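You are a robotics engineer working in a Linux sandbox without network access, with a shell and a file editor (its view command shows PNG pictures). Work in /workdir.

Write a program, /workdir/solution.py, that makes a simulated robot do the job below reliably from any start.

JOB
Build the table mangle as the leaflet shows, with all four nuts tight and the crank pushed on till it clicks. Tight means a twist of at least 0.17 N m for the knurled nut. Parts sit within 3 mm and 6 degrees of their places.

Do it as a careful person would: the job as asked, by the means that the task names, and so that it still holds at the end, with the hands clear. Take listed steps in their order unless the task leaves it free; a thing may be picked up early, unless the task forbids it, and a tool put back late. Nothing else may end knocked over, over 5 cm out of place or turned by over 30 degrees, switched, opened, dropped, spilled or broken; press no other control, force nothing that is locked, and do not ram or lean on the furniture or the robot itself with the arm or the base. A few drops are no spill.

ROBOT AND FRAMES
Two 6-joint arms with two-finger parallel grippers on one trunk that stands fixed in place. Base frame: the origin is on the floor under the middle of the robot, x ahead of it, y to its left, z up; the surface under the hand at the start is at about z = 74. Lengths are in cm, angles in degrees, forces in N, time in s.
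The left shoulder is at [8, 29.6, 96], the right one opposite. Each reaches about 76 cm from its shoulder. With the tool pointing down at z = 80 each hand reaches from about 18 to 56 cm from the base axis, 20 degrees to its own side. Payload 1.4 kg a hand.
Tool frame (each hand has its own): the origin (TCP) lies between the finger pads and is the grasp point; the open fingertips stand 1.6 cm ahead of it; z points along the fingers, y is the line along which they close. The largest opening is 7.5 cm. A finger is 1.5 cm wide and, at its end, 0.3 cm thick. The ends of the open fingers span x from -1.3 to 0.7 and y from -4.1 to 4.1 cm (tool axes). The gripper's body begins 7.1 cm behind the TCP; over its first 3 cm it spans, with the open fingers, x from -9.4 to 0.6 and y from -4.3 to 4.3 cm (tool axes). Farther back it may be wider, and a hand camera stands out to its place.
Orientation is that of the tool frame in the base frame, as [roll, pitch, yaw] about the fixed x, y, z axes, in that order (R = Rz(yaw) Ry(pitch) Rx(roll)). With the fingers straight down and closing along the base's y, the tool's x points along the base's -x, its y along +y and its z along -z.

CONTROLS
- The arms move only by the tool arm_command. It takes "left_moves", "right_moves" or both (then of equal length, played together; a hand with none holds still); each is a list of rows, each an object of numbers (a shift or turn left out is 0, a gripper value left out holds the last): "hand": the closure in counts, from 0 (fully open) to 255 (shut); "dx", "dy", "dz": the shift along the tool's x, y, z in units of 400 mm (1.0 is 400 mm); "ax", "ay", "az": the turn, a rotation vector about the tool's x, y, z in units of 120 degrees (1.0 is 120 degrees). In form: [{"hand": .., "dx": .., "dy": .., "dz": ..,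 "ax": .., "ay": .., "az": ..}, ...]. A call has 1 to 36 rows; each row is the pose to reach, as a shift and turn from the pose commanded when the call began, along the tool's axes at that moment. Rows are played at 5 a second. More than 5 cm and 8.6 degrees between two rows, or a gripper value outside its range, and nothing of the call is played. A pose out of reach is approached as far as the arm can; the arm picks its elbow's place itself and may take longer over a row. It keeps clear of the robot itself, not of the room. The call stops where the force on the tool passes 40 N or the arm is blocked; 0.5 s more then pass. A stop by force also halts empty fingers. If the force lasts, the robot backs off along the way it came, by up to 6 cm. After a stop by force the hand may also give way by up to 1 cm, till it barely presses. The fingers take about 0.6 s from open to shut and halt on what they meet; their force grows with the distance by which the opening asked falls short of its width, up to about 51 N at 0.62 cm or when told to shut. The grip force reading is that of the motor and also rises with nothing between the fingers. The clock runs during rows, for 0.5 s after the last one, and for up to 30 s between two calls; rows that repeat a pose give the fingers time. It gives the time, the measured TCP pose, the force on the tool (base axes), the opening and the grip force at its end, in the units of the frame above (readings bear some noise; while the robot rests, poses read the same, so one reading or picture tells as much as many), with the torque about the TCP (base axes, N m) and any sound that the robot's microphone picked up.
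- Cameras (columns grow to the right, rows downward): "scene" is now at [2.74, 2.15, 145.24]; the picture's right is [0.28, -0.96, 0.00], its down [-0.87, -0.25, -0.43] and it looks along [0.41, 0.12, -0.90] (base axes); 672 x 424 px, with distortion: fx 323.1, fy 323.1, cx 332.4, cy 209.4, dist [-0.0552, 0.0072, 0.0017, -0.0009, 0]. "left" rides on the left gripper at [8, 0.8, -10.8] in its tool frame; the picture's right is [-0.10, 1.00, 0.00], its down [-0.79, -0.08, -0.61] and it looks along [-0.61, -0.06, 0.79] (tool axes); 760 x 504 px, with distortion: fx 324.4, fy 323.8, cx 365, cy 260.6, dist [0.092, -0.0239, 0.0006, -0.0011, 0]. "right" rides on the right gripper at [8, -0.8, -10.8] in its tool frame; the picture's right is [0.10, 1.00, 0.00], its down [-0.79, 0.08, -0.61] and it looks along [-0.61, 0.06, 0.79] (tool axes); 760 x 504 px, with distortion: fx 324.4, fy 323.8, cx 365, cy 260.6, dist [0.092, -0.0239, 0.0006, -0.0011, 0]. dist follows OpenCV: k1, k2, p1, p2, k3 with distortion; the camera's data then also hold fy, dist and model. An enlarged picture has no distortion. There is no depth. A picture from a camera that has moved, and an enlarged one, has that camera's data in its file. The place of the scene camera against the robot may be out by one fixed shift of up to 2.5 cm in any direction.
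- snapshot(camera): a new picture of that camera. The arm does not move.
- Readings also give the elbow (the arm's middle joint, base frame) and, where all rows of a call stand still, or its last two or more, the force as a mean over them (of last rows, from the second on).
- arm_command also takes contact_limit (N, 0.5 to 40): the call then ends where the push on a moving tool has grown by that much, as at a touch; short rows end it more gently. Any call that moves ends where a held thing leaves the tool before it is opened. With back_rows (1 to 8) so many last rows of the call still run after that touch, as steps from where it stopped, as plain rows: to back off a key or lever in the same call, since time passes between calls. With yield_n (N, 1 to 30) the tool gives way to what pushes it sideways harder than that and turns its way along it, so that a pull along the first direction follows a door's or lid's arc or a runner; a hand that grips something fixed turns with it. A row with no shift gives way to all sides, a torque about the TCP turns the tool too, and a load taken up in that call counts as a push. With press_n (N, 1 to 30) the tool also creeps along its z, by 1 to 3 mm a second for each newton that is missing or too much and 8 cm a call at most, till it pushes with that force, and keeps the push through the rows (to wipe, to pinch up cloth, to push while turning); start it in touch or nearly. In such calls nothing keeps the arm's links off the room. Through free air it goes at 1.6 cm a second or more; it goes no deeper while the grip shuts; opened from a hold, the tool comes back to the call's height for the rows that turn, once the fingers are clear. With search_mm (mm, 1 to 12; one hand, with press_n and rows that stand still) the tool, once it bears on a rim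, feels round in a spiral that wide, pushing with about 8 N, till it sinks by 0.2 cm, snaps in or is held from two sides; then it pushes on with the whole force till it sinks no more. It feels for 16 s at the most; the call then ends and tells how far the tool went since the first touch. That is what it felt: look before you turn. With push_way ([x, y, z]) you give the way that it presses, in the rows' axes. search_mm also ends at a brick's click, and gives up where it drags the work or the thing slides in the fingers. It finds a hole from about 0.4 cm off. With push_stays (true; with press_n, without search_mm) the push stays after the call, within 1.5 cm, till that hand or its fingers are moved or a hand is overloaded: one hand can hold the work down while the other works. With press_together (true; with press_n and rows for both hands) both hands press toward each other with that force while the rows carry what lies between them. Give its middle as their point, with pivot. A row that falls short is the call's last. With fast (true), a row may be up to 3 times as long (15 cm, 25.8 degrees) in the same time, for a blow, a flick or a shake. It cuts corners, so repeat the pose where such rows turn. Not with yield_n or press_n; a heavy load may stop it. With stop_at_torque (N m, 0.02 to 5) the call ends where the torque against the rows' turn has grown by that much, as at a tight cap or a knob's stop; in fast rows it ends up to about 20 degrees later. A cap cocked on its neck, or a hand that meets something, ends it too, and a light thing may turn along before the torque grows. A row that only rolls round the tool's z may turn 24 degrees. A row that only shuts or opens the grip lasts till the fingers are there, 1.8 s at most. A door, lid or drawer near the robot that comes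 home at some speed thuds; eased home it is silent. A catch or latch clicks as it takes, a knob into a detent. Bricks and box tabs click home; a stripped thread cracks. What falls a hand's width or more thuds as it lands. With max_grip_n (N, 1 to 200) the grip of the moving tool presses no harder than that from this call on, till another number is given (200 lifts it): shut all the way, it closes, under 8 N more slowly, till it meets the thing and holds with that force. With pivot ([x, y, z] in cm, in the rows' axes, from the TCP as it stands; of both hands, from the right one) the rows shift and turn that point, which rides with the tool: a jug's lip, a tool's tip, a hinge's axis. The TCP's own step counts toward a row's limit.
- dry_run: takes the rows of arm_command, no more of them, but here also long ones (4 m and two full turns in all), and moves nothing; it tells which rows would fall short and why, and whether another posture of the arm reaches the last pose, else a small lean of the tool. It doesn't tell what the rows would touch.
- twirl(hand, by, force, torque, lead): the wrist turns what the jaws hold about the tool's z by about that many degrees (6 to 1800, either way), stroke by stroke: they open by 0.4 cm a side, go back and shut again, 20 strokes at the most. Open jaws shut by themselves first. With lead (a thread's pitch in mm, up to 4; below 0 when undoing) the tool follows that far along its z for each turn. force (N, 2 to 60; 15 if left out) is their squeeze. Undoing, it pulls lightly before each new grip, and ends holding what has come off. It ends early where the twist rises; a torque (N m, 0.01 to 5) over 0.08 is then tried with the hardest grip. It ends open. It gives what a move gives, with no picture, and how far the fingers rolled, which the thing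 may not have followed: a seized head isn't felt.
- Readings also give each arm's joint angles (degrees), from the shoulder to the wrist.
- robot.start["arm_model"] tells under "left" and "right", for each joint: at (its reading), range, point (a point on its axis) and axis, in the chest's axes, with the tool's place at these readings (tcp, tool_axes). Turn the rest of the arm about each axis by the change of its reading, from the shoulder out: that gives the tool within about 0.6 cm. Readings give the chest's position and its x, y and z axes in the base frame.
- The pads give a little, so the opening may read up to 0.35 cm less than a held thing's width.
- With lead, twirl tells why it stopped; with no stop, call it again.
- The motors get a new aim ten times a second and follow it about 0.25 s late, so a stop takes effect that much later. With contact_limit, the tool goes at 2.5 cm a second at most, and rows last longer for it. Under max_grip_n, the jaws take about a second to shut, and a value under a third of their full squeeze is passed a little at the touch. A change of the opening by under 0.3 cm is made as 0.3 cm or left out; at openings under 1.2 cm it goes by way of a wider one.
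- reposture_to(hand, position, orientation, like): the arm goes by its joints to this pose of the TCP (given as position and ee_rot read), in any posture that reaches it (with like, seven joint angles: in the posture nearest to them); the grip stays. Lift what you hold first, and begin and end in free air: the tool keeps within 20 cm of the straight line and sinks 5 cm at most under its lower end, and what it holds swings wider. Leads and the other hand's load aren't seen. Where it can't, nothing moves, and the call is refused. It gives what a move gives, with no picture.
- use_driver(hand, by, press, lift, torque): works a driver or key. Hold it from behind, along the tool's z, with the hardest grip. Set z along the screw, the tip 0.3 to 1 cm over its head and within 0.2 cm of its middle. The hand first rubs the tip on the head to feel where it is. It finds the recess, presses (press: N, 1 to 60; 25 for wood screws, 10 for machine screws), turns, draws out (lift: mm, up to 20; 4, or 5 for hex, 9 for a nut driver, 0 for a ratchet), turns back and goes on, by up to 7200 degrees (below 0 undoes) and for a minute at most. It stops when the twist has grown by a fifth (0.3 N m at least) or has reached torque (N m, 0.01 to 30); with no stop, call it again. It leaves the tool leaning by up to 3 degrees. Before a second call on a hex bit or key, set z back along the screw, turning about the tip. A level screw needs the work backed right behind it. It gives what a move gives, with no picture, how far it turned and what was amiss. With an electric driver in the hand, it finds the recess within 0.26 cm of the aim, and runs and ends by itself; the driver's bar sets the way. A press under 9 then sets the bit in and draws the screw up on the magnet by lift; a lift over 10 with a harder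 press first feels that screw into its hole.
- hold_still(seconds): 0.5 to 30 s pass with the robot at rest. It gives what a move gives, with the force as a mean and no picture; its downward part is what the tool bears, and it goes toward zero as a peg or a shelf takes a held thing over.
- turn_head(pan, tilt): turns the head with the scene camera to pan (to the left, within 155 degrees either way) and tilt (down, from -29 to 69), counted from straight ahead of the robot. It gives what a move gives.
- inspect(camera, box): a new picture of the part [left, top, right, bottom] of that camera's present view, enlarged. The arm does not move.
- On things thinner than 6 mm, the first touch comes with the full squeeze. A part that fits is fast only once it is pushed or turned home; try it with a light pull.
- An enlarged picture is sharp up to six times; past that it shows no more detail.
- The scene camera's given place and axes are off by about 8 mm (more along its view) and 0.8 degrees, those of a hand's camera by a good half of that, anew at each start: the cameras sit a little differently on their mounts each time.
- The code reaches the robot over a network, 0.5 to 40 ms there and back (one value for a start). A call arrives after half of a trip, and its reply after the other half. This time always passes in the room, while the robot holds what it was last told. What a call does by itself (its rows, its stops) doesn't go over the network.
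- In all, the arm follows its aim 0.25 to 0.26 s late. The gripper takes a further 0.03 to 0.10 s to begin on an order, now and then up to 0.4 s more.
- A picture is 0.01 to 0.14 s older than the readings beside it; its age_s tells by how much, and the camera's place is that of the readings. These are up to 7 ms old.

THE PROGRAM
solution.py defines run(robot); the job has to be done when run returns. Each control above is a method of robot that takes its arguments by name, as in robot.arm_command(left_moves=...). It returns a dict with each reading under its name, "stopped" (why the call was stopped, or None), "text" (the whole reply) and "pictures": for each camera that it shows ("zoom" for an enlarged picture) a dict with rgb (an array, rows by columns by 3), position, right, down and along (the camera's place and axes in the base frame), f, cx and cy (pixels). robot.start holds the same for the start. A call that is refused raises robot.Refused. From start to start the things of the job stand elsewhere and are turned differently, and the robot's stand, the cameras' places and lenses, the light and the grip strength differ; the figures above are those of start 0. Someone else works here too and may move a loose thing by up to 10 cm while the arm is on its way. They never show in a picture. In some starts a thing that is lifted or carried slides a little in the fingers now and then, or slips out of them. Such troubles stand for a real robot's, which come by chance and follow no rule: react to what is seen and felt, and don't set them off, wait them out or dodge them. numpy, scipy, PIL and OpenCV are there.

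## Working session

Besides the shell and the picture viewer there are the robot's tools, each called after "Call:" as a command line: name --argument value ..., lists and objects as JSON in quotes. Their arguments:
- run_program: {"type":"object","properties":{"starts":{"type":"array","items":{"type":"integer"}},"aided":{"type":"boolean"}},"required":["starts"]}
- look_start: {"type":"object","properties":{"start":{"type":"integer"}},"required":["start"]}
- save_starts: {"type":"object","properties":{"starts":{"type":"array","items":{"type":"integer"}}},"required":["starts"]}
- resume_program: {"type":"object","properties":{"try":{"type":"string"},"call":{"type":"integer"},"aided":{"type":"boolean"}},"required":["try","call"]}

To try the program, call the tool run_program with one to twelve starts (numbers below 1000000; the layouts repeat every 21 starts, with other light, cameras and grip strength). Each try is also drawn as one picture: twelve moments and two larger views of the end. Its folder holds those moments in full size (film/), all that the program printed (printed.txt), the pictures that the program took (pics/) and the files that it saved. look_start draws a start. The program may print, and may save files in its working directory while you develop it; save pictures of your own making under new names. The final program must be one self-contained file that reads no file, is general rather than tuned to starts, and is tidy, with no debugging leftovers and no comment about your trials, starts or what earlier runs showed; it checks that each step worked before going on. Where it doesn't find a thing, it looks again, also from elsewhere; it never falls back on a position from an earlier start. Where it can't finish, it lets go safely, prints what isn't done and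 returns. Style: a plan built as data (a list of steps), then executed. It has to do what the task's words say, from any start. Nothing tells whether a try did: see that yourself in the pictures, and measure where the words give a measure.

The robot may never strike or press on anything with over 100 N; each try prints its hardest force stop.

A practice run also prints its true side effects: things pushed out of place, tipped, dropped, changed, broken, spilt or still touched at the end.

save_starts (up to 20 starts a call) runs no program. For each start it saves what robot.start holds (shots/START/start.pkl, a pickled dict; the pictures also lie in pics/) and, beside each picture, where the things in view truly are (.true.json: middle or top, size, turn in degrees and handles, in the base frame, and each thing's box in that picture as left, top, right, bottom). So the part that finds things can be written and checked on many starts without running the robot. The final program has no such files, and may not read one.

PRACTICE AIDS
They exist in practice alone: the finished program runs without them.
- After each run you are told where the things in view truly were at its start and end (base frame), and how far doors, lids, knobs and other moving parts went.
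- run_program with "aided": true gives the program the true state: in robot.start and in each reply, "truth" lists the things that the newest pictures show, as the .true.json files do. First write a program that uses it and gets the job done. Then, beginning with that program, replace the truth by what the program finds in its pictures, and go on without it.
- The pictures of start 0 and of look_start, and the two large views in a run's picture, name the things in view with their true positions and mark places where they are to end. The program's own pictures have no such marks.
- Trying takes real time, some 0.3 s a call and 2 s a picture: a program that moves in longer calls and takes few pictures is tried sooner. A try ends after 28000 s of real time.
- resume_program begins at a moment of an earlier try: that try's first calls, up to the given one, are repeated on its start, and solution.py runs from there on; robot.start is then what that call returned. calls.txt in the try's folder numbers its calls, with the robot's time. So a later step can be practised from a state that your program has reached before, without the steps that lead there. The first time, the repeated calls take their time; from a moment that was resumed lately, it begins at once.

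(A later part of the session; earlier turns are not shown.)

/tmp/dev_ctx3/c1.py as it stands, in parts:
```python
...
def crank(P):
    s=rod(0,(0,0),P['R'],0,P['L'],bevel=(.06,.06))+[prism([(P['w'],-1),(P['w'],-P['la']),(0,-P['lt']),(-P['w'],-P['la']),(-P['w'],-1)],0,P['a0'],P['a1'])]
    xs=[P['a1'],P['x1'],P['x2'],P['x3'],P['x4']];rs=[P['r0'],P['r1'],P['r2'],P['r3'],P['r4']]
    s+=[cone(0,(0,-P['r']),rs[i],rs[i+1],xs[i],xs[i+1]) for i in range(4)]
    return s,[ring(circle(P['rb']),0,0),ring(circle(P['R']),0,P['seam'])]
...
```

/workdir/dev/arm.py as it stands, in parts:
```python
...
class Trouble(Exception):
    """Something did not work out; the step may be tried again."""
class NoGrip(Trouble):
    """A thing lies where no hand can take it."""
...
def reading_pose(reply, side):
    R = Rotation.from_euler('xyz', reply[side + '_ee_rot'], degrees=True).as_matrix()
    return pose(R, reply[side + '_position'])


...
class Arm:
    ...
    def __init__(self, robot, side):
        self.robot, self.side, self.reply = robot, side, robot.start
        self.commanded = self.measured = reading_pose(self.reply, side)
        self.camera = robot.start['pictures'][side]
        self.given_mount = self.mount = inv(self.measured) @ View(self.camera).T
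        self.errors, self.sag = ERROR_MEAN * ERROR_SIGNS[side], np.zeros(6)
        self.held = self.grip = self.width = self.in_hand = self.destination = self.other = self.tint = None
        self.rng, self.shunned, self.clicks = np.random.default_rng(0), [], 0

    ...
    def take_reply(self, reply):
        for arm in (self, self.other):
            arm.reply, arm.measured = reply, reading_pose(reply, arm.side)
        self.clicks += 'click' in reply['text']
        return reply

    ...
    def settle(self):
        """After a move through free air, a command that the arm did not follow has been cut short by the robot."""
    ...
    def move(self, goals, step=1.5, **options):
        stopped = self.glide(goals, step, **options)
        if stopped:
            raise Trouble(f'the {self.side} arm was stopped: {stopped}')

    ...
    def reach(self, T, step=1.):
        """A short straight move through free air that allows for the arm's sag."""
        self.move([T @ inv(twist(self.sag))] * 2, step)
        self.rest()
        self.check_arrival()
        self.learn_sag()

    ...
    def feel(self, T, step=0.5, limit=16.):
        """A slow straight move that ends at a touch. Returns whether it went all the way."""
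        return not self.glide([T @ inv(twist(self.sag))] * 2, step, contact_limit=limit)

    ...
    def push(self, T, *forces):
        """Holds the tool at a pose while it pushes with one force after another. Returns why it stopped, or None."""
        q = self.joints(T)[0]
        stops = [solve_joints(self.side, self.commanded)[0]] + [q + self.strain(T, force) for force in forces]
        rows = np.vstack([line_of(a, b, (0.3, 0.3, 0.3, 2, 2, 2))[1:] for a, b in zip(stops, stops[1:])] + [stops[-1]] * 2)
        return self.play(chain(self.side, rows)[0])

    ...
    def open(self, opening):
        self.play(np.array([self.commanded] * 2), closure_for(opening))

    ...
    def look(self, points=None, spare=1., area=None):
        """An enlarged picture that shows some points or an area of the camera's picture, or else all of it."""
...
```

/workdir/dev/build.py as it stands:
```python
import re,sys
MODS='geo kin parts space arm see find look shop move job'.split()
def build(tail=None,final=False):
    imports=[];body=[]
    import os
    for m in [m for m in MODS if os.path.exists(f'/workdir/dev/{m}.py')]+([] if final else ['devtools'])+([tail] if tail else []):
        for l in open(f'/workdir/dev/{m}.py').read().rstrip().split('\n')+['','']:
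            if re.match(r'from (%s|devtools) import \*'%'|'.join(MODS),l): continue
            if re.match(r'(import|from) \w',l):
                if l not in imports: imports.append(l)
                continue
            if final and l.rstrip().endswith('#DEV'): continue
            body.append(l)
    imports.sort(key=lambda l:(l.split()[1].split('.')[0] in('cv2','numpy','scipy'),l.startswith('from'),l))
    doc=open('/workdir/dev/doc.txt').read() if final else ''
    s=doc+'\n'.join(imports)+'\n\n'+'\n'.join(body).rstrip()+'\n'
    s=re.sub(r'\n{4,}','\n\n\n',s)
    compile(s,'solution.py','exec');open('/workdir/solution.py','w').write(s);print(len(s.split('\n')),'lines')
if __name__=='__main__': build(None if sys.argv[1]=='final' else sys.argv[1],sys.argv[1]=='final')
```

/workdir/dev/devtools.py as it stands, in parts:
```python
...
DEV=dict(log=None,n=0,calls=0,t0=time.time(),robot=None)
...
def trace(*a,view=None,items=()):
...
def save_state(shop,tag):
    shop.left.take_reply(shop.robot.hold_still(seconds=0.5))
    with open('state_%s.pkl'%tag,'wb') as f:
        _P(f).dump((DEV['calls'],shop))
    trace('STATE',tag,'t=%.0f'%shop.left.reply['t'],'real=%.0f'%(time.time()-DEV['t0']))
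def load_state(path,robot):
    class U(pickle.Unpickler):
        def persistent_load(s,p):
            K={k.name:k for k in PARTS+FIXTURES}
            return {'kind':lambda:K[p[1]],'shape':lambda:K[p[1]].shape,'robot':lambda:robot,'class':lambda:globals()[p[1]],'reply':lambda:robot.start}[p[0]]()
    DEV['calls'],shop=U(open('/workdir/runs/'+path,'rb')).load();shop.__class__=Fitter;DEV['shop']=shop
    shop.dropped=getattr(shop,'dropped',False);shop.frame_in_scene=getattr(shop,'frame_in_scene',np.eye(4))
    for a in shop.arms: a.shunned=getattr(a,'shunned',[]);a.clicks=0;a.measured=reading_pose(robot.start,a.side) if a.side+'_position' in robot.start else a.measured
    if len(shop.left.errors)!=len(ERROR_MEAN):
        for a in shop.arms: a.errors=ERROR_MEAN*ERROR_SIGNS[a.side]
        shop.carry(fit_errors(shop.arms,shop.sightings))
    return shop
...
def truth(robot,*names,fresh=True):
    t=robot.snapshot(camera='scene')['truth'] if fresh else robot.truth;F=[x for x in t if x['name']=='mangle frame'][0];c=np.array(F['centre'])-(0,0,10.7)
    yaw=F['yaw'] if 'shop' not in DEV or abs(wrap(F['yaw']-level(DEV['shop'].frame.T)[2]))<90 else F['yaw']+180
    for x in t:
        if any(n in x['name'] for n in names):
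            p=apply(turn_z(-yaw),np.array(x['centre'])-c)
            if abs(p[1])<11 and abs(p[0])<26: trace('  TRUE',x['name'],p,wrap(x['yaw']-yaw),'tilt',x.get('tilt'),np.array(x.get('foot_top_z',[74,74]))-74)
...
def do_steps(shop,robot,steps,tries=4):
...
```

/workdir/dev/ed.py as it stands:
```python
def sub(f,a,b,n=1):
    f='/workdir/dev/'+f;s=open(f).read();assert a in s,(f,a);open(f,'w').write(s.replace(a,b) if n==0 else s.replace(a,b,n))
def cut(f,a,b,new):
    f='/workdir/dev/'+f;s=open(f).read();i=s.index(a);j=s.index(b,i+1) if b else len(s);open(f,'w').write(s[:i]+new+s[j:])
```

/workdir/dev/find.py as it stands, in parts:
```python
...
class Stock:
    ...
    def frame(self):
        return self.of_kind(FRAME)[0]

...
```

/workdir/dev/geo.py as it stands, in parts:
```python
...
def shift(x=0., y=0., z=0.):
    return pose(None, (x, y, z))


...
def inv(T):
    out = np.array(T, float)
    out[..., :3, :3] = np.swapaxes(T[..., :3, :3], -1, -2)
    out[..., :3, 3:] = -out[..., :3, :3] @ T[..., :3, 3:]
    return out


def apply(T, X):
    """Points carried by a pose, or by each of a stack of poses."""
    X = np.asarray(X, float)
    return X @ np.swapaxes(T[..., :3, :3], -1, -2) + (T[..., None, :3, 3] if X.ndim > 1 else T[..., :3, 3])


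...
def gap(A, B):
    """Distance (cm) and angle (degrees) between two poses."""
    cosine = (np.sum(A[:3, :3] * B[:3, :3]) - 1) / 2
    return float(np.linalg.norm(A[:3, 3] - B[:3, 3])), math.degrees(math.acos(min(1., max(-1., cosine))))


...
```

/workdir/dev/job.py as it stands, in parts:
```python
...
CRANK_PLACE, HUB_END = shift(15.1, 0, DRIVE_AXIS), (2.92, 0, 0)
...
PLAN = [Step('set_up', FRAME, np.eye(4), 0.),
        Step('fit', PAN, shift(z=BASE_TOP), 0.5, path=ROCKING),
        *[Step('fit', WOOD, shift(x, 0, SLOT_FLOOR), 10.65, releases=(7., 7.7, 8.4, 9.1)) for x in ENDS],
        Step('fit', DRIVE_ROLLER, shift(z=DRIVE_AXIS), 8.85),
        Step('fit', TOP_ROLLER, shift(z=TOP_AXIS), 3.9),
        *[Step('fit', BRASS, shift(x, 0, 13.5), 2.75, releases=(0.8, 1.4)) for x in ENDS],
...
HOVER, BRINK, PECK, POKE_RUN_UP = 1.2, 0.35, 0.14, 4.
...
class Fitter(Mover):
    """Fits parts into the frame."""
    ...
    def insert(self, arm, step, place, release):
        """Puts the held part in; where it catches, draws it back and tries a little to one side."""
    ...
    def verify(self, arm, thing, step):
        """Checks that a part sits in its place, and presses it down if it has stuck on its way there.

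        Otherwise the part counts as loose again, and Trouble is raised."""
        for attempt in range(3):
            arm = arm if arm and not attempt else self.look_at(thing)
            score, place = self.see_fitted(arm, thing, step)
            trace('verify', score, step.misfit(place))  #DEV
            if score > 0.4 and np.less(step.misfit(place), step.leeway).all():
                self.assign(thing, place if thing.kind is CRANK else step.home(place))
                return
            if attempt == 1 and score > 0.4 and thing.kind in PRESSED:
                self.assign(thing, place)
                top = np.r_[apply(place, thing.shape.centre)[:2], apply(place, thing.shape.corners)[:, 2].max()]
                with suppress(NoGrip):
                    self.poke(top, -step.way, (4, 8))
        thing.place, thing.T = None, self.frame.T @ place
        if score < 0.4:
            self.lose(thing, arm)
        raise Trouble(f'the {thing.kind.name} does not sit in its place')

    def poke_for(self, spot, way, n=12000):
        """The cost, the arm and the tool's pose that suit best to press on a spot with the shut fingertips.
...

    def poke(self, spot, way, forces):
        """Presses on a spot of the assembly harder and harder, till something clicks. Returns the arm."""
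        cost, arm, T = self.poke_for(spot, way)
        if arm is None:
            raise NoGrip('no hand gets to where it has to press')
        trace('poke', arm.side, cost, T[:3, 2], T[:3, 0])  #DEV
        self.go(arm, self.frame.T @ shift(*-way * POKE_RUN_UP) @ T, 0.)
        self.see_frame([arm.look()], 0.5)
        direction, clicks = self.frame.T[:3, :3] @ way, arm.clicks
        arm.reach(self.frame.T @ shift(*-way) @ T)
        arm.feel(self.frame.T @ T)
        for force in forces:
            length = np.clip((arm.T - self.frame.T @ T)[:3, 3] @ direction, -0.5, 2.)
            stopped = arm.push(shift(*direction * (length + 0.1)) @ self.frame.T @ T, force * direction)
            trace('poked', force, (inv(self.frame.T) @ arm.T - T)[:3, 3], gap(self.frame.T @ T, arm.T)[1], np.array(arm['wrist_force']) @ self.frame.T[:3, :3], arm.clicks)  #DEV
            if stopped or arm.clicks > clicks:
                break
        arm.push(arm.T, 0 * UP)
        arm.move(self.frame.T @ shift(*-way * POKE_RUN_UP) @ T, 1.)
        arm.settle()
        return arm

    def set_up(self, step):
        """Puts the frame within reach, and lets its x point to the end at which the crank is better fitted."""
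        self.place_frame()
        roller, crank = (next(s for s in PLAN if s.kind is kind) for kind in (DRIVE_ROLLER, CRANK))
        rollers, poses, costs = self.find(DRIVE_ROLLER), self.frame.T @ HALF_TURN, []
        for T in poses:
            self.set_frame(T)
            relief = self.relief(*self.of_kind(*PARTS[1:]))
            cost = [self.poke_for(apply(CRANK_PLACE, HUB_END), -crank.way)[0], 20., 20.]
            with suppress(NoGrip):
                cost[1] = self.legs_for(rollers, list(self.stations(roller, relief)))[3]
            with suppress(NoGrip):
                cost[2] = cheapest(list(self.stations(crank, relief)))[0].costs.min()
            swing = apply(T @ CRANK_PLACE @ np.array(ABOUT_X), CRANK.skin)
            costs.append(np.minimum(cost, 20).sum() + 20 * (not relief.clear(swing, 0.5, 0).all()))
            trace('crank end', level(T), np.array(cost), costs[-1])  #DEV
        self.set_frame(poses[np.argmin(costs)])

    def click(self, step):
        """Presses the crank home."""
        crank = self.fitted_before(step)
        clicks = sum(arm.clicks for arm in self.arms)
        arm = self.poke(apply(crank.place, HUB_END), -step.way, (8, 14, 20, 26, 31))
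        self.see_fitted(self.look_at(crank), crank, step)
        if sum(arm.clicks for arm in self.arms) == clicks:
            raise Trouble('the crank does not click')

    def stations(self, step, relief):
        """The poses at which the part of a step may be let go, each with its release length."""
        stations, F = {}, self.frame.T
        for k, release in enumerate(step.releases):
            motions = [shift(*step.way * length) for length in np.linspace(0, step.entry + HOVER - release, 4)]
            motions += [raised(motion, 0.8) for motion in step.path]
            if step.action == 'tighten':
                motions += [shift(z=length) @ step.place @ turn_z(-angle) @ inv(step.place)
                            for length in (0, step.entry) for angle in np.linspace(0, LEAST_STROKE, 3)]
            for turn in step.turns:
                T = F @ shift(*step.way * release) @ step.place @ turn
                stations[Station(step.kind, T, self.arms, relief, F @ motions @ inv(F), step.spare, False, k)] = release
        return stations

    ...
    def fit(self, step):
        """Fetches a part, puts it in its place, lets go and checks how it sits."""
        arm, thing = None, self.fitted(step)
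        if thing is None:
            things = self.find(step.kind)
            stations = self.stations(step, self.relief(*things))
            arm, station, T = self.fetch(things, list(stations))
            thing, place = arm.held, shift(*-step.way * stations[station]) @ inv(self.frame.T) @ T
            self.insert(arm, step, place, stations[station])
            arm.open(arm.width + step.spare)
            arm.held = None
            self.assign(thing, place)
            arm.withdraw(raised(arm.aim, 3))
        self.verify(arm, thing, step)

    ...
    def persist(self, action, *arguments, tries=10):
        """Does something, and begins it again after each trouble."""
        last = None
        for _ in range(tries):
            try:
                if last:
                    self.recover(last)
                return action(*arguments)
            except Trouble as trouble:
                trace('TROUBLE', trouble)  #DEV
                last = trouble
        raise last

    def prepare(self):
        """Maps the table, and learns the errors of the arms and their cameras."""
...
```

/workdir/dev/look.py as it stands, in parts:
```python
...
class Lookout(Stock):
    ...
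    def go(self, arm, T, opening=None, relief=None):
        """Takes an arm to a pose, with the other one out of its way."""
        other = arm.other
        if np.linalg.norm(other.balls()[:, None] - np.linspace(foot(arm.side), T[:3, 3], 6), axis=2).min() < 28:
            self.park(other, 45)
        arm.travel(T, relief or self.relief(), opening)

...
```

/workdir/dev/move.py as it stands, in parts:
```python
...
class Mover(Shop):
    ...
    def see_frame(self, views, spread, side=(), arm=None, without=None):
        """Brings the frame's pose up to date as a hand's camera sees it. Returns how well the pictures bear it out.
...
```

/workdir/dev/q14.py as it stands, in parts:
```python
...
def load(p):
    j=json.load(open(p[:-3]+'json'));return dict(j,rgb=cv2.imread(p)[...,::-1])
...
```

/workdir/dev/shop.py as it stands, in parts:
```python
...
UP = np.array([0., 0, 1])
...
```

View /workdir/runs/042_start33/film.png

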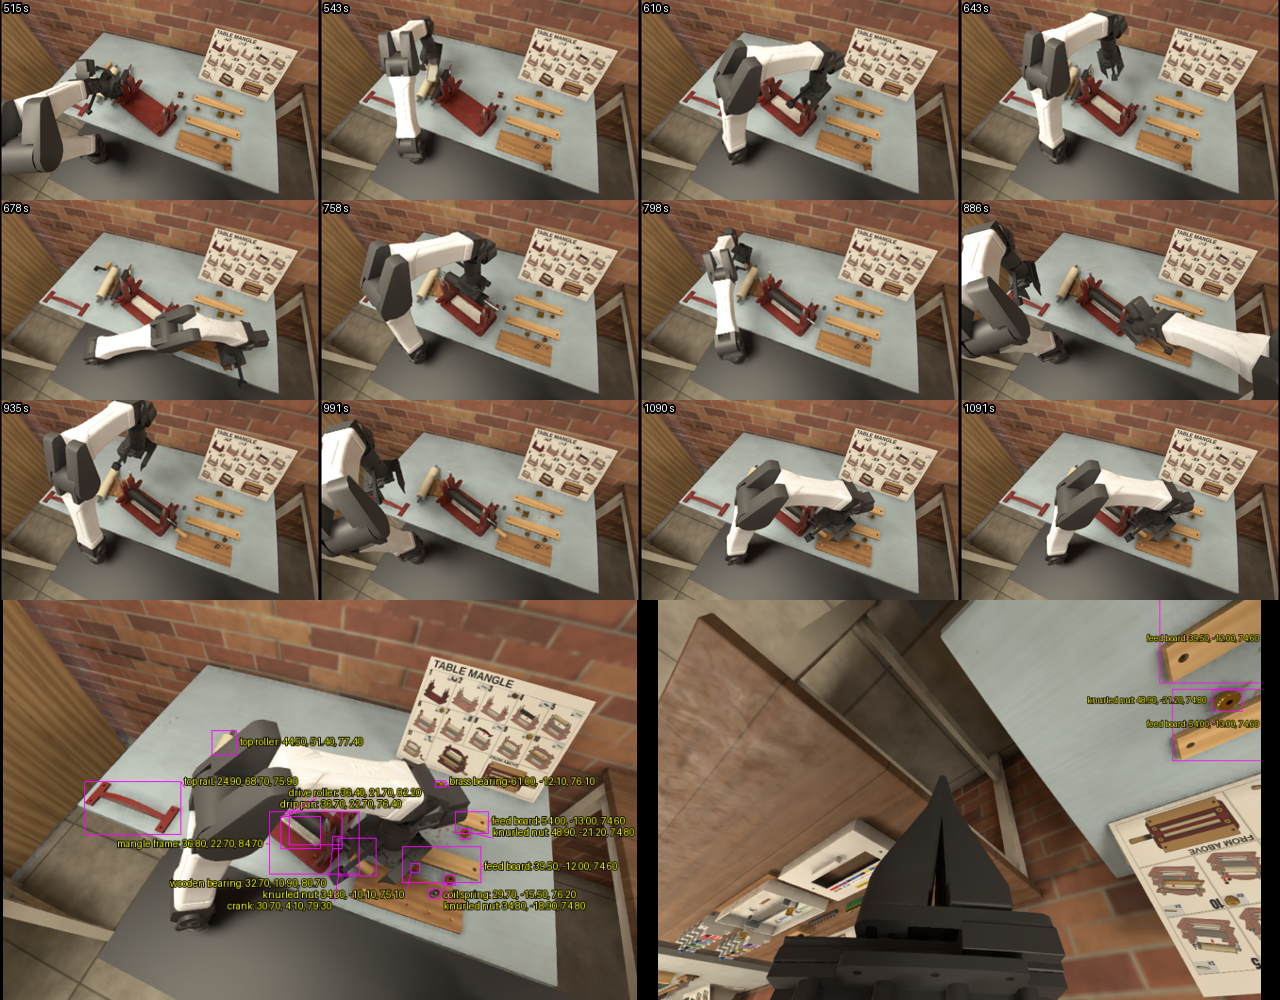

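```bash
cd /workdir/dev; cat > /tmp/e.py <<'E'
from ed import *
cut('job.py',"    def poke(self, spot, way, forces):","    def set_up(self, step):",'''    def poke(self, spot, way, most):
        """Presses on a spot of the assembly harder and harder, till something clicks or the fingertips slide off."""
        cost, arm, T = self.poke_for(spot, way)
        if arm is None:
            raise NoGrip('no hand gets to where it has to press')
        trace('poke', arm.side, cost, T[:3, 2], T[:3, 0])  #DEV
        self.go(arm, self.frame.T @ shift(*-way * POKE_RUN_UP) @ T, 0.)
        self.see_frame([arm.look()], 0.5)
        arm.reach(self.frame.T @ shift(*-way) @ T)
        direction, idle, force = self.frame.T[:3, :3] @ way, np.array(arm['wrist_force']), 0.
        arm.feel(self.frame.T @ T)
        for _ in range(25):
            off, felt = (inv(self.frame.T) @ arm.T - T)[:3, 3], (idle - arm['wrist_force']) @ direction
            trace('poked', force, felt, off, gap(self.frame.T @ T, arm.T)[1], arm.clicked)  #DEV
            if arm.clicked or force > most or off @ way > 2. or np.linalg.norm(np.cross(off, way)) > 1.2:
                break
            force = min(force, 1.25 * max(0., felt)) + 3
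            if arm.push(self.frame.T @ shift(*way * (off @ way + 0.12)) @ T, force * direction):
                break
        arm.push(arm.T, 0 * UP)
        arm.move(self.frame.T @ shift(*-way * POKE_RUN_UP) @ T, 1.)
        arm.settle()

''')
sub('job.py',"self.poke(top, -step.way, (4, 8))","self.poke(top, -step.way, 7.)")
cut('job.py',"        clicks = sum(arm.clicks for arm in self.arms)","    def stations(self",'''        if not self.left.clicked:
            self.poke(apply(crank.place, HUB_END), -step.way, 30.)
        self.verify(None, crank, PLAN[PLAN.index(step) - 1])
        if not self.left.clicked:
            raise Trouble('the crank does not click')

''')
sub('job.py',"""            self.insert(arm, step, place, stations[station])
""","""            self.left.clicked = self.right.clicked = False
            self.insert(arm, step, place, stations[station])
""")
sub('arm.py',"""            arm.reply, arm.measured = reply, reading_pose(reply, arm.side)
        self.clicks += 'click' in reply['text']
""","""            arm.reply, arm.measured = reply, reading_pose(reply, arm.side)
            arm.clicked |= 'snap' in reply['text'] or 'click' in reply['text']
""")
sub('arm.py',"self.rng, self.shunned, self.clicks = np.random.default_rng(0), [], 0","self.rng, self.shunned, self.clicked = np.random.default_rng(0), [], False")
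sub('devtools.py',"a.clicks=0;","a.clicked=getattr(a,'clicked',False);")
sub('job.py',"""            except Trouble as trouble:
                trace('TROUBLE', trouble)  #DEV
                last = trouble
        raise last
""","""            except (Trouble, self.robot.Refused, ValueError) as trouble:
                trace('TROUBLE', trouble if isinstance(trouble, Trouble) else traceback.format_exc())  #DEV
                last = trouble
        raise Trouble(last)
""")
open('job.py','a').write('''
    def clear_hands(self):
        """Lets go of everything safely, and takes the hands away from the work."""
        with suppress(Trouble):
            self.persist(self.recover, None, tries=3)
        for arm in self.arms:
            with suppress(Trouble):
                self.persist(self.park, arm, 60, tries=3)


def run(robot):
    fitter, steps = Fitter(robot), list(PLAN)
    try:
        fitter.prepare()
        while steps:
            fitter.persist(getattr(fitter, steps[0].action), steps[0])
            steps.pop(0)
    except Trouble as trouble:
        print(f'Gave up: {trouble}. Not done: ' + ', '.join(f'{step.action} ({step.kind.name})' for step in steps) + '.')
    else:
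        print('The mangle is built.')
    fitter.clear_hands()
''')
E
PYTHONPATH=.:$PYTHONPATH python3 /tmp/e.py; cat > e11.py <<'E'
from devtools import *
@guarded
def run(robot):
    shop=Fitter(robot);DEV['shop']=shop
    shop.prepare();save_state(shop,'map')
    do_steps(shop,robot,range(23),6)
    shop.clear_hands()
    if robot.truth: truth(robot,'')
E
python3 - <<'E'
import re
s=open('/workdir/dev/h1.py').read()
if 'builtins.traceback' not in s: open('/workdir/dev/h1.py','a').write('builtins.traceback=traceback\n')
E
python3 build.py e11; grep -n "heard" ../runs/0[34]*/log.txt | sed 's/.*heard/heard/' | cut -c1-40 | sort | uniq -c
```

```text
3189 lines
      1 heard: snap | stops so far: 1
      1 heard: thud
      1 heard: thud | stops so far: 1
      1 heard: thud, thud
```

Call:
run_program --starts '[33,37,30,32]' --aided true

```text
start 33: the program ran to its end; ended at 2785 s after 1577 calls; force stops 0; side effects: none; picture: runs/043_start33/film.png
truly, at the start (base frame, cm): mangle frame middle [54.3, 24.5, 84.7], turned -3.0 degrees; drip pan middle [39.3, 68.5, 75.0], turned 133.0 degrees; drive roller middle [46.9, 42.9, 77.4], turned 97.0 degrees; top roller middle [44.5, 51.4, 77.4], turned -83.0 degrees; wooden bearing middle [22.4, -21.6, 75.8], turned 111.0 degrees; brass bearing middle [47.6, -14.7, 76.1], turned 93.0 degrees; coil spring middle [45.1, 4.4, 75.3], turned -30.0 degrees; feed board middle [39.5, -12.0, 74.6], turned -90.0 degrees; wooden bearing middle [52.7, 8.8, 75.1], turned 6.0 degrees; brass bearing middle [61.0, -12.1, 76.1], turned 100.0 degrees; coil spring middle [29.7, -15.5, 76.2], turned -17.0 degrees; feed board middle [54.0, -13.0, 74.6], turned -91.0 degrees; top rail middle [30.6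, 19.3, 75.9], turned -96.0 degrees; knurled nut middle [34.8, -10.1, 75.1], turned 98.0 degrees; knurled nut middle [34.8, -18.9, 74.8], turned -42.0 degrees; knurled nut middle [48.9, -21.2, 74.8], turned 91.0 degrees
truly, at the end (base frame, cm): mangle frame middle [38.7, 22.2, 84.7], turned 62.0 degrees; drip pan middle [38.6, 22.1, 76.4], turned -118.0 degrees; drive roller middle [38.3, 21.3, 82.2], turned -28.0 degrees; top roller middle [38.7, 22.3, 87.1], turned -28.0 degrees; brass bearing middle [32.9, 11.1, 89.6], turned 62.0 degrees; coil spring middle [33.0, 11.2, 91.8], turned 17.0 degrees; feed board middle [44.9, 18.8, 83.0], turned 62.0 degrees; wooden bearing middle [32.9, 11.1, 80.7], turned 62.0 degrees; brass bearing middle [44.6, 33.2, 89.6], turned 62.0 degrees; coil spring middle [44.6, 33.2, 91.8], turned 127.0 degrees; feed board middle [32.5, 25.5, 83.0], turned 62.0 degrees; top rail middle [38.7, 22.3, 95.2], turned 62.0 degrees; knurled nut middle [42.0, 34.6, 94.9], turned -91.0 degrees; knurled nut middle [30.3, 12.5, 94.9], turned -5.0 degrees; knurled nut middle [47.1, 31.9, 94.9], turned -167.0 degrees; knurled nut middle [35.4, 9.8, 94.9], turned 135.0 degrees

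start 37: the program ran to its end; ended at 2783 s after 1542 calls; force stops 0; side effects: none; picture: runs/043_start37/film.png
truly, at the start (base frame, cm): mangle frame middle [47.6, 20.5, 84.7], turned 108.0 degrees; drive roller middle [43.7, 43.1, 77.4], turned 86.0 degrees; top roller middle [42.9, 51.9, 77.4], turned -94.0 degrees; wooden bearing middle [21.3, 0.5, 75.1], turned 176.0 degrees; brass bearing middle [62.0, -16.0, 76.1], turned -141.0 degrees; coil spring middle [27.0, -22.5, 76.2], turned 107.0 degrees; feed board middle [39.5, -12.0, 74.6], turned -90.0 degrees; wooden bearing middle [46.2, -4.3, 75.1], turned 119.0 degrees; brass bearing middle [57.8, -2.8, 76.1], turned 7.0 degrees; coil spring middle [36.2, -3.4, 75.3], turned 138.0 degrees; feed board middle [54.7, -20.4, 74.6], turned -92.0 degrees; top rail middle [25.8, 20.0, 75.9], turned -92.0 degrees; knurled nut middle [29.6, -32.6, 74.8], turned 75.0 degrees; knurled nut middle [47.0, -11.8, 74.8], turned 174.0 degrees; knurled nut middle [25.1, -13.2, 75.7], turned 108.0 degrees; knurled nut middle [45.6, -17.4, 74.8], turned 166.0 degrees
truly, at the end (base frame, cm): mangle frame middle [41.6, 21.0, 84.7], turned 80.0 degrees; drip pan middle [41.5, 21.0, 76.4], turned -100.0 degrees; drive roller middle [41.4, 20.0, 82.2], turned -10.0 degrees; top roller middle [41.6, 21.3, 87.1], turned -10.0 degrees; wooden bearing middle [43.8, 33.4, 80.7], turned -100.0 degrees; brass bearing middle [39.3, 8.8, 89.6], turned -100.0 degrees; coil spring middle [39.5, 8.7, 91.8], turned 63.0 degrees; feed board middle [48.5, 19.8, 83.0], turned -100.0 degrees; wooden bearing middle [39.4, 8.8, 80.7], turned 80.0 degrees; brass bearing middle [43.8, 33.4, 89.6], turned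 80.0 degrees; coil spring middle [43.9, 33.4, 91.8], turned 113.0 degrees; feed board middle [34.7, 22.4, 83.0], turned 80.0 degrees; top rail middle [41.5, 21.0, 95.2], turned -100.0 degrees; knurled nut middle [40.9, 33.9, 94.9], turned 77.0 degrees; knurled nut middle [46.7, 32.8, 94.9], turned -159.0 degrees; knurled nut middle [42.2, 8.2, 94.9], turned 140.0 degrees

start 30: the program ran to its end; ended at 1174 s after 600 calls; force stops 1, the hardest at 40 N; side effects: none; picture: runs/043_start30/film.png
truly, at the start (base frame, cm): mangle frame middle [64.9, 16.8, 84.7], turned 82.0 degrees; drive roller middle [39.1, 37.4, 77.4], turned 90.0 degrees; top roller middle [37.7, 46.1, 77.4], turned -90.0 degrees; wooden bearing middle [35.2, -16.3, 75.5], turned -11.0 degrees; brass bearing middle [49.6, 6.6, 76.1], turned -106.0 degrees; coil spring middle [48.3, -17.4, 75.3], turned -139.0 degrees; feed board middle [41.8, -10.3, 74.6], turned -86.0 degrees; wooden bearing middle [61.4, -15.2, 75.1], turned -79.0 degrees; brass bearing middle [60.7, -6.7, 76.1], turned -108.0 degrees; coil spring middle [32.6, -0.8, 75.3], turned 88.0 degrees; feed board middle [53.5, -17.0, 74.6], turned -90.0 degrees; top rail middle [37.0, 19.2, 75.9], turned -8.0 degrees; knurled nut middle [26.6, 5.9, 74.8], turned -103.0 degrees; knurled nut middle [40.1, -28.8, 74.8], turned 115.0 degrees; knurled nut middle [46.1, -5.5, 75.1], turned -89.0 degrees; knurled nut middle [49.1, 1.4, 74.8], turned 39.0 degrees
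truly, at the end (base frame, cm): mangle frame middle [38.4, 17.6, 84.7], turned 37.0 degrees; drip pan middle [38.5, 17.6, 76.4], turned 37.0 degrees; drive roller middle [39.1, 37.4, 77.4], turned 90.0 degrees; top roller middle [37.7, 46.1, 77.4], turned -90.0 degrees; wooden bearing middle [35.2, -16.3, 75.5], turned -11.0 degrees; brass bearing middle [38.8, 57.0, 76.1], turned -30.0 degrees; coil spring middle [48.3, -17.4, 75.3], turned -139.0 degrees; feed board middle [41.8, -10.3, 74.6], turned -86.0 degrees; wooden bearing middle [28.4, 10.0, 80.7], turned 37.0 degrees; brass bearing middle [60.7, -6.7, 76.1], turned -108.0 degrees; coil spring middle [46.0, -35.0, 75.3], turned 57.0 degrees; feed board middle [53.5, -17.0, 74.6], turned -90.0 degrees; top rail middle [37.5, -42.9, 75.9], turned -180.0 degrees; knurled nut middle [37.3, -36.9, 74.8], turned -114.0 degrees; knurled nut middle [40.1, -28.8, 74.8], turned 115.0 degrees; knurled nut middle [46.1, -5.5, 75.1], turned -89.0 degrees

start 32: the program ran to its end; ended at 767 s after 400 calls; force stops 0; side effects: none; picture: runs/043_start32/film.png
truly, at the start (base frame, cm): mangle frame middle [52.1, 17.6, 84.7], turned -88.0 degrees; drip pan middle [38.5, 64.3, 75.0], turned -37.0 degrees; drive roller middle [43.6, 38.0, 77.4], turned 87.0 degrees; top roller middle [42.7, 46.8, 77.4], turned -93.0 degrees; wooden bearing middle [39.7, -35.2, 75.1], turned 80.0 degrees; brass bearing middle [38.3, -39.8, 76.1], turned -179.0 degrees; coil spring middle [30.1, -38.4, 75.3], turned -162.0 degrees; feed board middle [44.5, -17.0, 74.6], turned -90.0 degrees; wooden bearing middle [63.4, -8.6, 75.1], turned -145.0 degrees; brass bearing middle [61.3, -2.5, 76.1], turned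 162.0 degrees; coil spring middle [34.9, -9.2, 76.2], turned -32.0 degrees; feed board middle [58.4, -32.5, 74.6], turned -104.0 degrees; top rail middle [32.9, 16.2, 75.9], turned -89.0 degrees; knurled nut middle [29.3, -23.2, 75.7], turned 129.0 degrees; knurled nut middle [34.0, -23.4, 75.7], turned 49.0 degrees; knurled nut middle [44.4, -35.0, 74.8], turned -5.0 degrees
truly, at the end (base frame, cm):
```

```bash
cd /workdir; for s in 33 37; do echo == $s; grep -E 'STEP|TROUBLE|FAILED|TRUE|END|Error' runs/043_start$s/log.txt | grep -v -E ' drag' | sed 's/-0\.00/0/g; s/0\.00/0/g; s/ 0\./ ./g; s/-0\./-./g; s/\[0\./[./g; s/wooden bearing/wood/; s/brass bearing/brass/; s/knurled nut/nut/' | cut -c1-130; done
```

```text
== 33
c112 STEP 0 set_up frame
c237 STEP 1 fit drip pan
c283   TRUE drip pan [.14 -.04 2.40] 0 tilt 0 [1.40 3.40]
c284 STEP 2 fit wood
c287 TROUBLE a straight move leaves the reach of the arm
c323   TRUE wood [12.52 .09 6.70] -180 tilt 0 [5.60 7.80]
c324 STEP 3 fit wood
c328 TROUBLE the wood lies otherwise than it seemed
c334 TROUBLE the wood lies otherwise than it seemed
c341 TROUBLE the wood lies otherwise than it seemed
c354 TROUBLE the wood has been moved
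c412   TRUE wood [-12.48 .05 6.70] -180 tilt 0 [5.60 7.80]
c412   TRUE wood [12.52 .09 6.70] -180 tilt 0 [5.60 7.80]
c413 STEP 4 fit drive roller
c449   TRUE drive roller [1.34 .03 8.20] 90 tilt 90 [5.30 11.10]
c450 STEP 5 fit top roller
c485   TRUE top roller [.09 .05 13.10] 90 tilt 90 [10.40 15.90]
c486 STEP 6 fit brass
c523   TRUE brass [12.52 .09 15.60] -180 tilt 2 [13.50 17.80]
c524 STEP 7 fit brass
c584   TRUE brass [12.52 .09 15.60] -180 tilt 2 [13.50 17.80]
c584   TRUE brass [-12.48 .05 15.60] -180 tilt 1 [13.50 17.70]
c585 STEP 8 fit spring
c615   TRUE coil spring [12.48 .18 17.80] 135.00 tilt 2 [16.50 19.20]
c616 STEP 9 fit spring
c629 TROUBLE the spring is no longer where it was
c639 TROUBLE the spring is no longer where it was
c650 TROUBLE the spring is no longer where it was
c650 TROUBLE the spring is out of reach
c705   TRUE coil spring [12.48 .18 17.80] 135.00 tilt 2 [16.50 19.20]
c705   TRUE coil spring [-12.48 .05 17.80] -115.00 tilt 2 [16.50 19.20]
c706 STEP 10 fit top rail
c741   TRUE top rail [-.09 -.05 21.20] -180 tilt 0 [19.30 23.10]
c742 STEP 11 fit nut
c794 STEP 12 tighten nut
c809 TROUBLE the nut is not to be made out on its stud
c878 STEP 13 fit nut
c911   TRUE nut [12.51 -2.86 21.50] 134.00 tilt 0 [20.70 22.30]
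c912 STEP 14 tighten nut
c984   TRUE nut [12.51 -2.86 20.90] 113.00 tilt 0 [20.10 21.70]
c985 STEP 15 fit nut
c1115   TRUE nut [12.51 -2.86 20.90] 113.00 tilt 0 [20.10 21.70]
c1115   TRUE nut [-12.51 2.86 21.50] -33.00 tilt 0 [20.70 22.30]
c1116 STEP 16 tighten nut
c1183   TRUE nut [12.51 -2.86 20.90] 113.00 tilt 0 [20.10 21.70]
c1183   TRUE nut [-12.51 2.86 20.90] -49.00 tilt 0 [20.10 21.70]
c1184 STEP 17 fit nut
c1231   TRUE nut [-12.50 -2.91 21.50] 45.00 tilt 0 [20.70 22.30]
c1231   TRUE nut [12.51 -2.86 20.90] 113.00 tilt 0 [20.10 21.70]
c1231   TRUE nut [-12.51 2.86 20.90] -49.00 tilt 0 [20.10 21.70]
c1232 STEP 18 tighten nut
c1302   TRUE nut [-12.50 -2.91 20.90] 26.00 tilt 0 [20.10 21.70]
c1302   TRUE nut [12.51 -2.86 20.90] 113.00 tilt 0 [20.10 21.70]
c1302   TRUE nut [-12.51 2.86 20.90] -49.00 tilt 0 [20.10 21.70]
c1303 STEP 19 fit feed board
c1343   TRUE feed board [.09 7.07 9.00] -180 tilt 0 [8.40 9.60]
c1344 STEP 20 fit feed board
c1403   TRUE feed board [.09 7.07 9.00] -180 tilt 0 [8.40 9.60]
c1403   TRUE feed board [0 -7.02 9.00] -180 tilt 0 [8.40 9.60]
c1404 STEP 21 fit crank
c1528   TRUE drive roller [1.21 .07 8.20] 90 tilt 90 [5.30 11.00]
c1529 STEP 22 click crank
c1570   TRUE drive roller [.98 .07 8.20] 90 tilt 90 [5.30 11.00]
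c1577   TRUE mangle frame [0 0 10.70] -180 tilt 0 [0 21.40]
c1577   TRUE drip pan [.14 -.04 2.40] 0 tilt 0 [1.40 3.40]
c1577   TRUE drive roller [.98 .07 8.20] 90 tilt 90 [5.30 11.00]
c1577   TRUE top roller [-.09 -.05 13.10] 90 tilt 90 [10.20 16.00]
c1577   TRUE wood [-12.57 0 6.70] -180 tilt 0 [5.60 7.80]
c1577   TRUE brass [12.52 .09 15.60] -180 tilt 2 [13.50 17.80]
c1577   TRUE coil spring [12.39 .13 17.80] 135.00 tilt 2 [16.50 19.10]
c1577   TRUE feed board [.09 7.07 9.00] -180 tilt 0 [8.40 9.60]
c1577   TRUE wood [12.52 .09 6.70] -180 tilt 0 [5.60 7.80]
c1577   TRUE brass [-12.48 .05 15.60] -180 tilt 2 [13.50 17.80]
c1577   TRUE coil spring [-12.48 .05 17.80] -115.00 tilt 2 [16.50 19.10]
c1577   TRUE feed board [0 -7.02 9.00] -180 tilt 0 [8.40 9.60]
c1577   TRUE top rail [-.09 -.05 21.20] -180 tilt 0 [19.30 23.10]
c1577   TRUE nut [-12.50 -2.91 20.90] 27.00 tilt 0 [20.10 21.70]
c1577   TRUE nut [12.51 -2.86 20.90] 113.00 tilt 0 [20.10 21.70]
c1577   TRUE nut [-12.51 2.86 20.90] -49.00 tilt 0 [20.10 21.70]
c1577 END real=4594
== 37
c106 STEP 0 set_up frame
c149 STEP 1 fit drip pan
c163 TROUBLE the drip pan is not to be made out in the fingers
c167 TROUBLE a straight move leaves the reach of the arm
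c188 TROUBLE the drip pan is not to be made out in the fingers
c203 TROUBLE the drip pan has been moved
c252   TRUE drip pan [.02 -.10 2.40] 0 tilt 0 [1.40 3.40]
c253 STEP 2 fit wood
c261 TROUBLE the fingers met something on their way round the wood
c314   TRUE wood [12.51 -.13 6.70] 179.00 tilt 0 [5.60 7.80]
c315 STEP 3 fit wood
c351   TRUE wood [-12.50 .03 6.70] 0 tilt 0 [5.60 7.80]
c351   TRUE wood [12.51 -.13 6.70] 179.00 tilt 0 [5.60 7.80]
c352 STEP 4 fit drive roller
c390   TRUE drive roller [1.33 -.07 8.20] 90 tilt 90 [5.20 11.10]
c391 STEP 5 fit top roller
c425   TRUE top roller [.02 -.10 13.10] 90 tilt 90 [10.30 15.90]
c426 STEP 6 fit brass
c472 STEP 7 fit brass
c514   TRUE brass [12.40 -.05 15.60] -1.00 tilt 0 [13.50 17.70]
c514   TRUE brass [-12.59 .01 15.60] -180 tilt 2 [13.50 17.70]
c515 STEP 8 fit spring
c547   TRUE coil spring [12.58 .09 17.80] 163.00 tilt 2 [16.50 19.10]
c547   TRUE coil spring [24.97 -1.08 1.30] -122.00 tilt 0 [0 2.60]
c548 STEP 9 fit spring
c582   TRUE coil spring [12.58 .09 17.80] 163.00 tilt 2 [16.50 19.10]
c582   TRUE coil spring [-12.61 .11 17.80] -147.00 tilt 2 [16.50 19.10]
c583 STEP 10 fit top rail
c616   TRUE top rail [.02 -.10 21.20] 0 tilt 0 [19.30 23.10]
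c617 STEP 11 fit nut
c648   TRUE nut [12.50 2.81 21.50] -103.00 tilt 0 [20.70 22.30]
c649 STEP 12 tighten nut
c732   TRUE nut [12.50 2.81 20.90] -121.00 tilt 0 [20.10 21.70]
c733 STEP 13 fit nut
c765   TRUE nut [12.50 2.81 20.90] -121.00 tilt 0 [20.10 21.70]
c766 STEP 14 tighten nut
c840   TRUE nut [12.50 2.81 20.90] -121.00 tilt 0 [20.10 21.70]
c841 STEP 15 fit nut
c892   TRUE nut [-12.51 2.97 21.50] -41.00 tilt 0 [20.70 22.30]
c892   TRUE nut [12.50 2.81 20.90] -121.00 tilt 0 [20.10 21.70]
c893 STEP 16 tighten nut
c968   TRUE nut [-12.51 2.97 20.90] -59.00 tilt 0 [20.10 21.70]
c968   TRUE nut [12.50 2.81 20.90] -121.00 tilt 0 [20.10 21.70]
c969 STEP 17 fit nut
c1002   TRUE nut [-12.58 -2.93 21.50] -168.00 tilt 0 [20.70 22.30]
c1002   TRUE nut [-12.51 2.97 20.90] -59.00 tilt 0 [20.10 21.70]
c1002   TRUE nut [12.50 2.81 20.90] -121.00 tilt 0 [20.10 21.70]
c1003 STEP 18 tighten nut
c1070   TRUE nut [-12.58 -2.93 20.90] 177.00 tilt 0 [20.10 21.70]
c1070   TRUE nut [-12.51 2.97 20.90] -59.00 tilt 0 [20.10 21.70]
c1070   TRUE nut [12.50 2.81 20.90] -120 tilt 0 [20.10 21.70]
c1071 STEP 19 fit feed board
c1112   TRUE feed board [-.02 7.00 9.00] 0 tilt 0 [8.40 9.60]
c1113 STEP 20 fit feed board
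c1131 TROUBLE the frame is not where it was
c1174 TROUBLE the frame is not where it was
c1232 TROUBLE the left arm was stopped: stopped in row 5 (left hand): the held thing left the tool; the commanded pose is now the 
c1287 TROUBLE the feed board does not sit in its place
c1317   TRUE feed board [-.02 7.00 9.00] 0 tilt 0 [8.40 9.60]
c1317   TRUE feed board [-.18 -7.04 9.00] -180 tilt 0 [8.40 9.60]
c1318 STEP 21 fit crank
c1505   TRUE drive roller [1.22 .01 8.20] 90 tilt 90 [5.30 11.00]
c1505   TRUE crank [20.26 1.44 5.30] 100 tilt 94 [.70 10]
c1506 STEP 22 click crank
c1535   TRUE drive roller [1.02 -.02 8.20] 90 tilt 90 [5.30 11.00]
c1542   TRUE mangle frame [0 0 10.70] -180 tilt 0 [0 21.40]
c1542   TRUE drip pan [.02 -.10 2.40] 0 tilt 0 [1.40 3.40]
c1542   TRUE drive roller [1.02 -.02 8.20] 90 tilt 90 [5.30 11.00]
c1542   TRUE top roller [-.30 -.05 13.10] 90 tilt 90 [10.20 16.00]
c1542   TRUE wood [-12.59 .01 6.70] 0 tilt 0 [5.60 7.80]
c1542   TRUE brass [12.41 -.15 15.60] 0 tilt 2 [13.50 17.80]
c1542   TRUE coil spring [12.48 .07 17.80] 163.00 tilt 2 [16.50 19.10]
c1542   TRUE feed board [-.02 7.00 9.00] 0 tilt 0 [8.40 9.60]
c1542   TRUE wood [12.40 -.05 6.70] -180 tilt 0 [5.60 7.80]
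c1542   TRUE brass [-12.59 .01 15.60] -180 tilt 2 [13.50 17.80]
c1542   TRUE coil spring [-12.61 .11 17.80] -147.00 tilt 2 [16.50 19.10]
c1542   TRUE feed board [-.18 -7.04 9.00] -180 tilt 0 [8.40 9.60]
c1542   TRUE top rail [.02 -.10 21.20] 0 tilt 0 [19.30 23.10]
c1542   TRUE nut [-12.58 -2.93 20.90] 177.00 tilt 0 [20.10 21.70]
c1542   TRUE nut [-12.51 2.97 20.90] -59.00 tilt 0 [20.10 21.70]
c1542   TRUE nut [12.50 2.81 20.90] -120 tilt 0 [20.10 21.70]
c1542 END real=4474
```

```bash
cd /workdir; for s in 30 32; do echo == $s; grep -E 'STEP|TROUBLE|FAILED|END|Error|REPLY' runs/043_start$s/log.txt | cut -c1-150; tail -5 runs/043_start$s/log.txt | cut -c1-200; done
```

```text
== 30
c118 STEP 0 set_up frame
c311 REPLY arm_command {} t: 643.0 | left hand out of reach, approached as far as the arm can: row 19 (row 19: the arm would meet the robot's body; sh
c341 REPLY arm_command {} t: 711.8 | stops so far: 1, the hardest at 40 N | stopped in row 9 (left hand): the force on the tool passed its limit at 40
c350 STEP 1 fit drip pan
c512 TROUBLE the drip pan does not go in
c552 STEP 2 fit wooden bearing
c597 STEP 3 fit wooden bearing
c600 TROUBLE no free way for the left arm
c600 TROUBLE no free way for the left arm
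c600 TROUBLE no free way for the left arm
c600 TROUBLE no free way for the left arm
c600 TROUBLE no free way for the left arm
c600 TROUBLE no free way for the left arm
c600 FAILED 3 no free way for the left arm
c600 END real=1895
  File "solution.py", line 3021, in persist
    raise Trouble(last)
<run_path>.Trouble: no free way for the left arm

c600 END real=1895
== 32
c117 STEP 0 set_up frame
c125 REPLY arm_command {'contact_limit': 16.0} t: 283.7 | stopped in row 8 (left hand): the force on the tool changed by as much as was asked; the com
c141 REPLY arm_command {'contact_limit': 16.0} t: 314.0 | stopped in row 8 (right hand): the force on the tool changed by as much as was asked; the co
c197 REPLY arm_command {'contact_limit': 16.0} t: 409.0 | stopped in row 7 (left hand): the force on the tool changed by as much as was asked; the com
c268 STEP 1 fit drip pan
c283 REPLY arm_command {} t: 570.9 | heard: thud | stopped in row 13 (left hand): the held thing left the tool; the commanded pose is now the measured
c283 TROUBLE the left arm was stopped: stopped in row 13 (left hand): the held thing left the tool; the commanded pose is now the measured one
c309 TROUBLE no grip is to be had on the drip pan
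c333 TROUBLE no grip is to be had on the drip pan
c356 TROUBLE no grip is to be had on the drip pan
c378 TROUBLE no grip is to be had on the drip pan
c400 TROUBLE no grip is to be had on the drip pan
c400 FAILED 1 no grip is to be had on the drip pan
c400 END real=1170
  File "solution.py", line 3021, in persist
    raise Trouble(last)
<run_path>.Trouble: no grip is to be had on the drip pan

c400 END real=1170
```

```bash
cd /workdir; W=150 ./L 043_start33 1529 1577 ' (side|refine|sided|TRUE) '; W=150 ./L 043_start37 1506 1542 ' (side|refine|sided|TRUE) '; grep STATE runs/043_start33/log.txt | awk '{printf "%s:%s/%s ",$3,$4,$5}'; python3 - <<'E'
import json,glob,numpy as np
d=[]
for f in sorted(glob.glob('/workdir/shots/*/pics/*scene.true.json')):
    t=json.load(open(f));t=t if isinstance(t,list) else t.get('things',t)
    try:
        a=[x for x in t if x['name']=='drive roller'][0];b=[x for x in t if x['name']=='top roller'][0]
    except Exception as e: continue
    v=np.array(a['centre'])-b['centre'];y=np.radians(a['yaw']-90);d.append((v[0]*np.cos(y)+v[1]*np.sin(y),np.hypot(*v[:2])))
print(np.round(d,2).T,np.mean(np.abs(d),0),a,b)
E
```

```text
c1529 STATE 21 t=2712 real=4430
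c1529 STEP 22 click crank
c1529 poke right 1.79 [-.88 -.21 -.43] [.16 -.98 .14]
c1532 frame .66 [-.09 -.14 -.34 .04 0 .24] merits [112.87 112.96 112.87 112.79 112.82] #536
c1535 poked 0 .58 [.29 -.17 -.30] 1.09 False
c1536 poked 3.00 .46 [.27 .08 .04] .75 False
c1537 poked 3.57 1.52 [.27 .17 .06] .75 False
c1538 poked 4.90 1.27 [.21 .20 .11] .74 False
c1539 poked 4.59 1.10 [.21 .18 .08] .74 False
c1540 poked 4.37 1.60 [.20 .18 .08] .74 False
c1541 poked 5.00 1.40 [.20 .19 .09] .74 False
c1542 poked 4.75 .88 [.19 .18 .09] .74 False
c1543 poked 4.10 .64 [.20 .19 .12] .58 False
c1544 poked 3.80 .86 [.19 .22 .06] .62 False
c1545 poked 4.07 1.67 [.17 .20 .07] .62 False
c1546 poked 5.09 2.57 [.10 .26 .05] .87 False
c1547 poked 6.21 2.03 [.07 .28 .01] 1.04 False
c1548 poked 5.54 2.72 [.06 .27 -.05] .83 False
c1549 poked 6.40 3.13 [.02 .30 -.02] .83 False
c1550 poked 6.91 4.89 [-.02 .34 -.07] 1.19 False
c1551 poked 9.11 4.46 [-.07 .33 -.13] 1.30 False
c1552 poked 8.58 5.54 [-.15 .33 -.15] 1.21 False
c1553 poked 9.93 7.35 [-.18 .36 -.16] 1.48 False
c1554 poked 12.19 9.16 [-.20 .38 -.24] 1.57 False
c1555 poked 14.45 9.99 [-.25 .47 -.21] 1.62 False
c1556 poked 15.49 12.44 [-.28 .46 -.34] 2.21 False
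c1557 poked 18.49 13.06 [-.34 .52 -.38] 2.27 False
c1558 poked 19.33 14.72 [-.38 .57 -.49] 2.34 False
c1559 REPLY arm_command {} t: 2750.7 | heard: snap
c1559 poked 21.41 15.66 [-.78 .98 -.13] 2.59 True
c1569 frame .59 [-.14 -.08 .33 .12 .18 .11] merits [150.78 135.25 151.74 128.63 150.82] #537
c1569 fitted crank .43 [-.08 -.12 .14 0 -.48 .22] #538
c1569 verify .43 (-.02 .20 .53)
c1571 STATE 22 t=2773 real=4584
c1577 END real=4594
c1506 STATE 21 t=2716 real=4375
c1506 STEP 22 click crank
c1506 poke right .60 [-.96 .10 -.26] [-.18 -.94 .29]
c1513 frame .60 [.12 -.30 .15 -.08 .30 .60] merits [150.25 150.51 149.74 148.58 149.84] #566
c1516 poked 0 4.01 [.19 -.11 -.01] .49 False
c1517 poked 3.00 6.60 [.11 -.12 .02] .35 False
c1518 poked 6.00 7.42 [-.02 -.14 .01] .70 False
c1519 poked 9.00 3.64 [-.32 -.08 .12] .55 False
c1520 poked 7.55 5.44 [-.57 -.02 .19] .66 False
c1521 poked 9.80 11.28 [-.73 -.03 .18] .73 False
c1522 poked 12.80 17.15 [-.92 -.08 .19] .91 False
c1523 REPLY arm_command {} t: 2744.4 | heard: snap
c1523 poked 15.80 20.11 [-1.09 -.09 .24] 1.00 True
c1534 frame .67 [-.34 .27 -.16 -.07 -.18 -.29] merits [215.70 151.19 261.78 216.27 204.34] #567
c1534 fitted crank .57 [-.17 -.08 .16 0 -.08 .29] #569
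c1534 verify .57 (-.15 .18 .30)
c1536 STATE 22 t=2772 real=4465
c1542 END real=4474
map:t=260/real=500 0:t=533/real=923 1:t=611/real=1052 2:t=655/real=1130 3:t=820/real=1359 4:t=867/real=1438 5:t=914/real=1510 6:t=960/real=1591 7:t=1053/real=1723 8:t=1089/real=1776 9:t=1219/real=1982 10:t=1266/real=2055 11:t=1322/real=2148 12:t=1540/real=2485 13:t=1585/real=2546 14:t=1796/real=2858 15:t=1940/real=3089 16:t=2141/real=3437 17:t=2192/real=3539 18:t=2393/real=3927 19:t=2446/real=4009 20:t=2540/real=4129 21:t=2712/real=4430 22:t=2773/real=4584 [[1.45 1.31 1.46 1.36 1.35 1.45 1.41 1.55 1.41 1.43 1.52 1.5  1.4  1.5
  1.55 1.4  1.3  1.4  1.4  1.4 ]
 [8.81 8.83 8.86 8.85 8.83 8.85 8.87 8.83 8.84 8.86 8.82 8.78 8.91 8.83
  8.81 8.81 8.76 8.77 8.81 8.81]] [1.42680911 8.82617308] {'name': 'drive roller', 'centre': [39.1, 37.4, 77.4], 'size': [5.0, 5.0, 31.6], 'yaw': 90.0, 'tilt': 90, 'foot_top_z': [74.8, 80.0], 'box': [233, 163, 282, 252]} {'name': 'top roller', 'centre': [37.7, 46.1, 77.4], 'size': [5.0, 5.0, 28.8], 'yaw': -90.0, 'tilt': 90, 'foot_top_z': [74.8, 80.0], 'box': [204, 162, 257, 243]}
```

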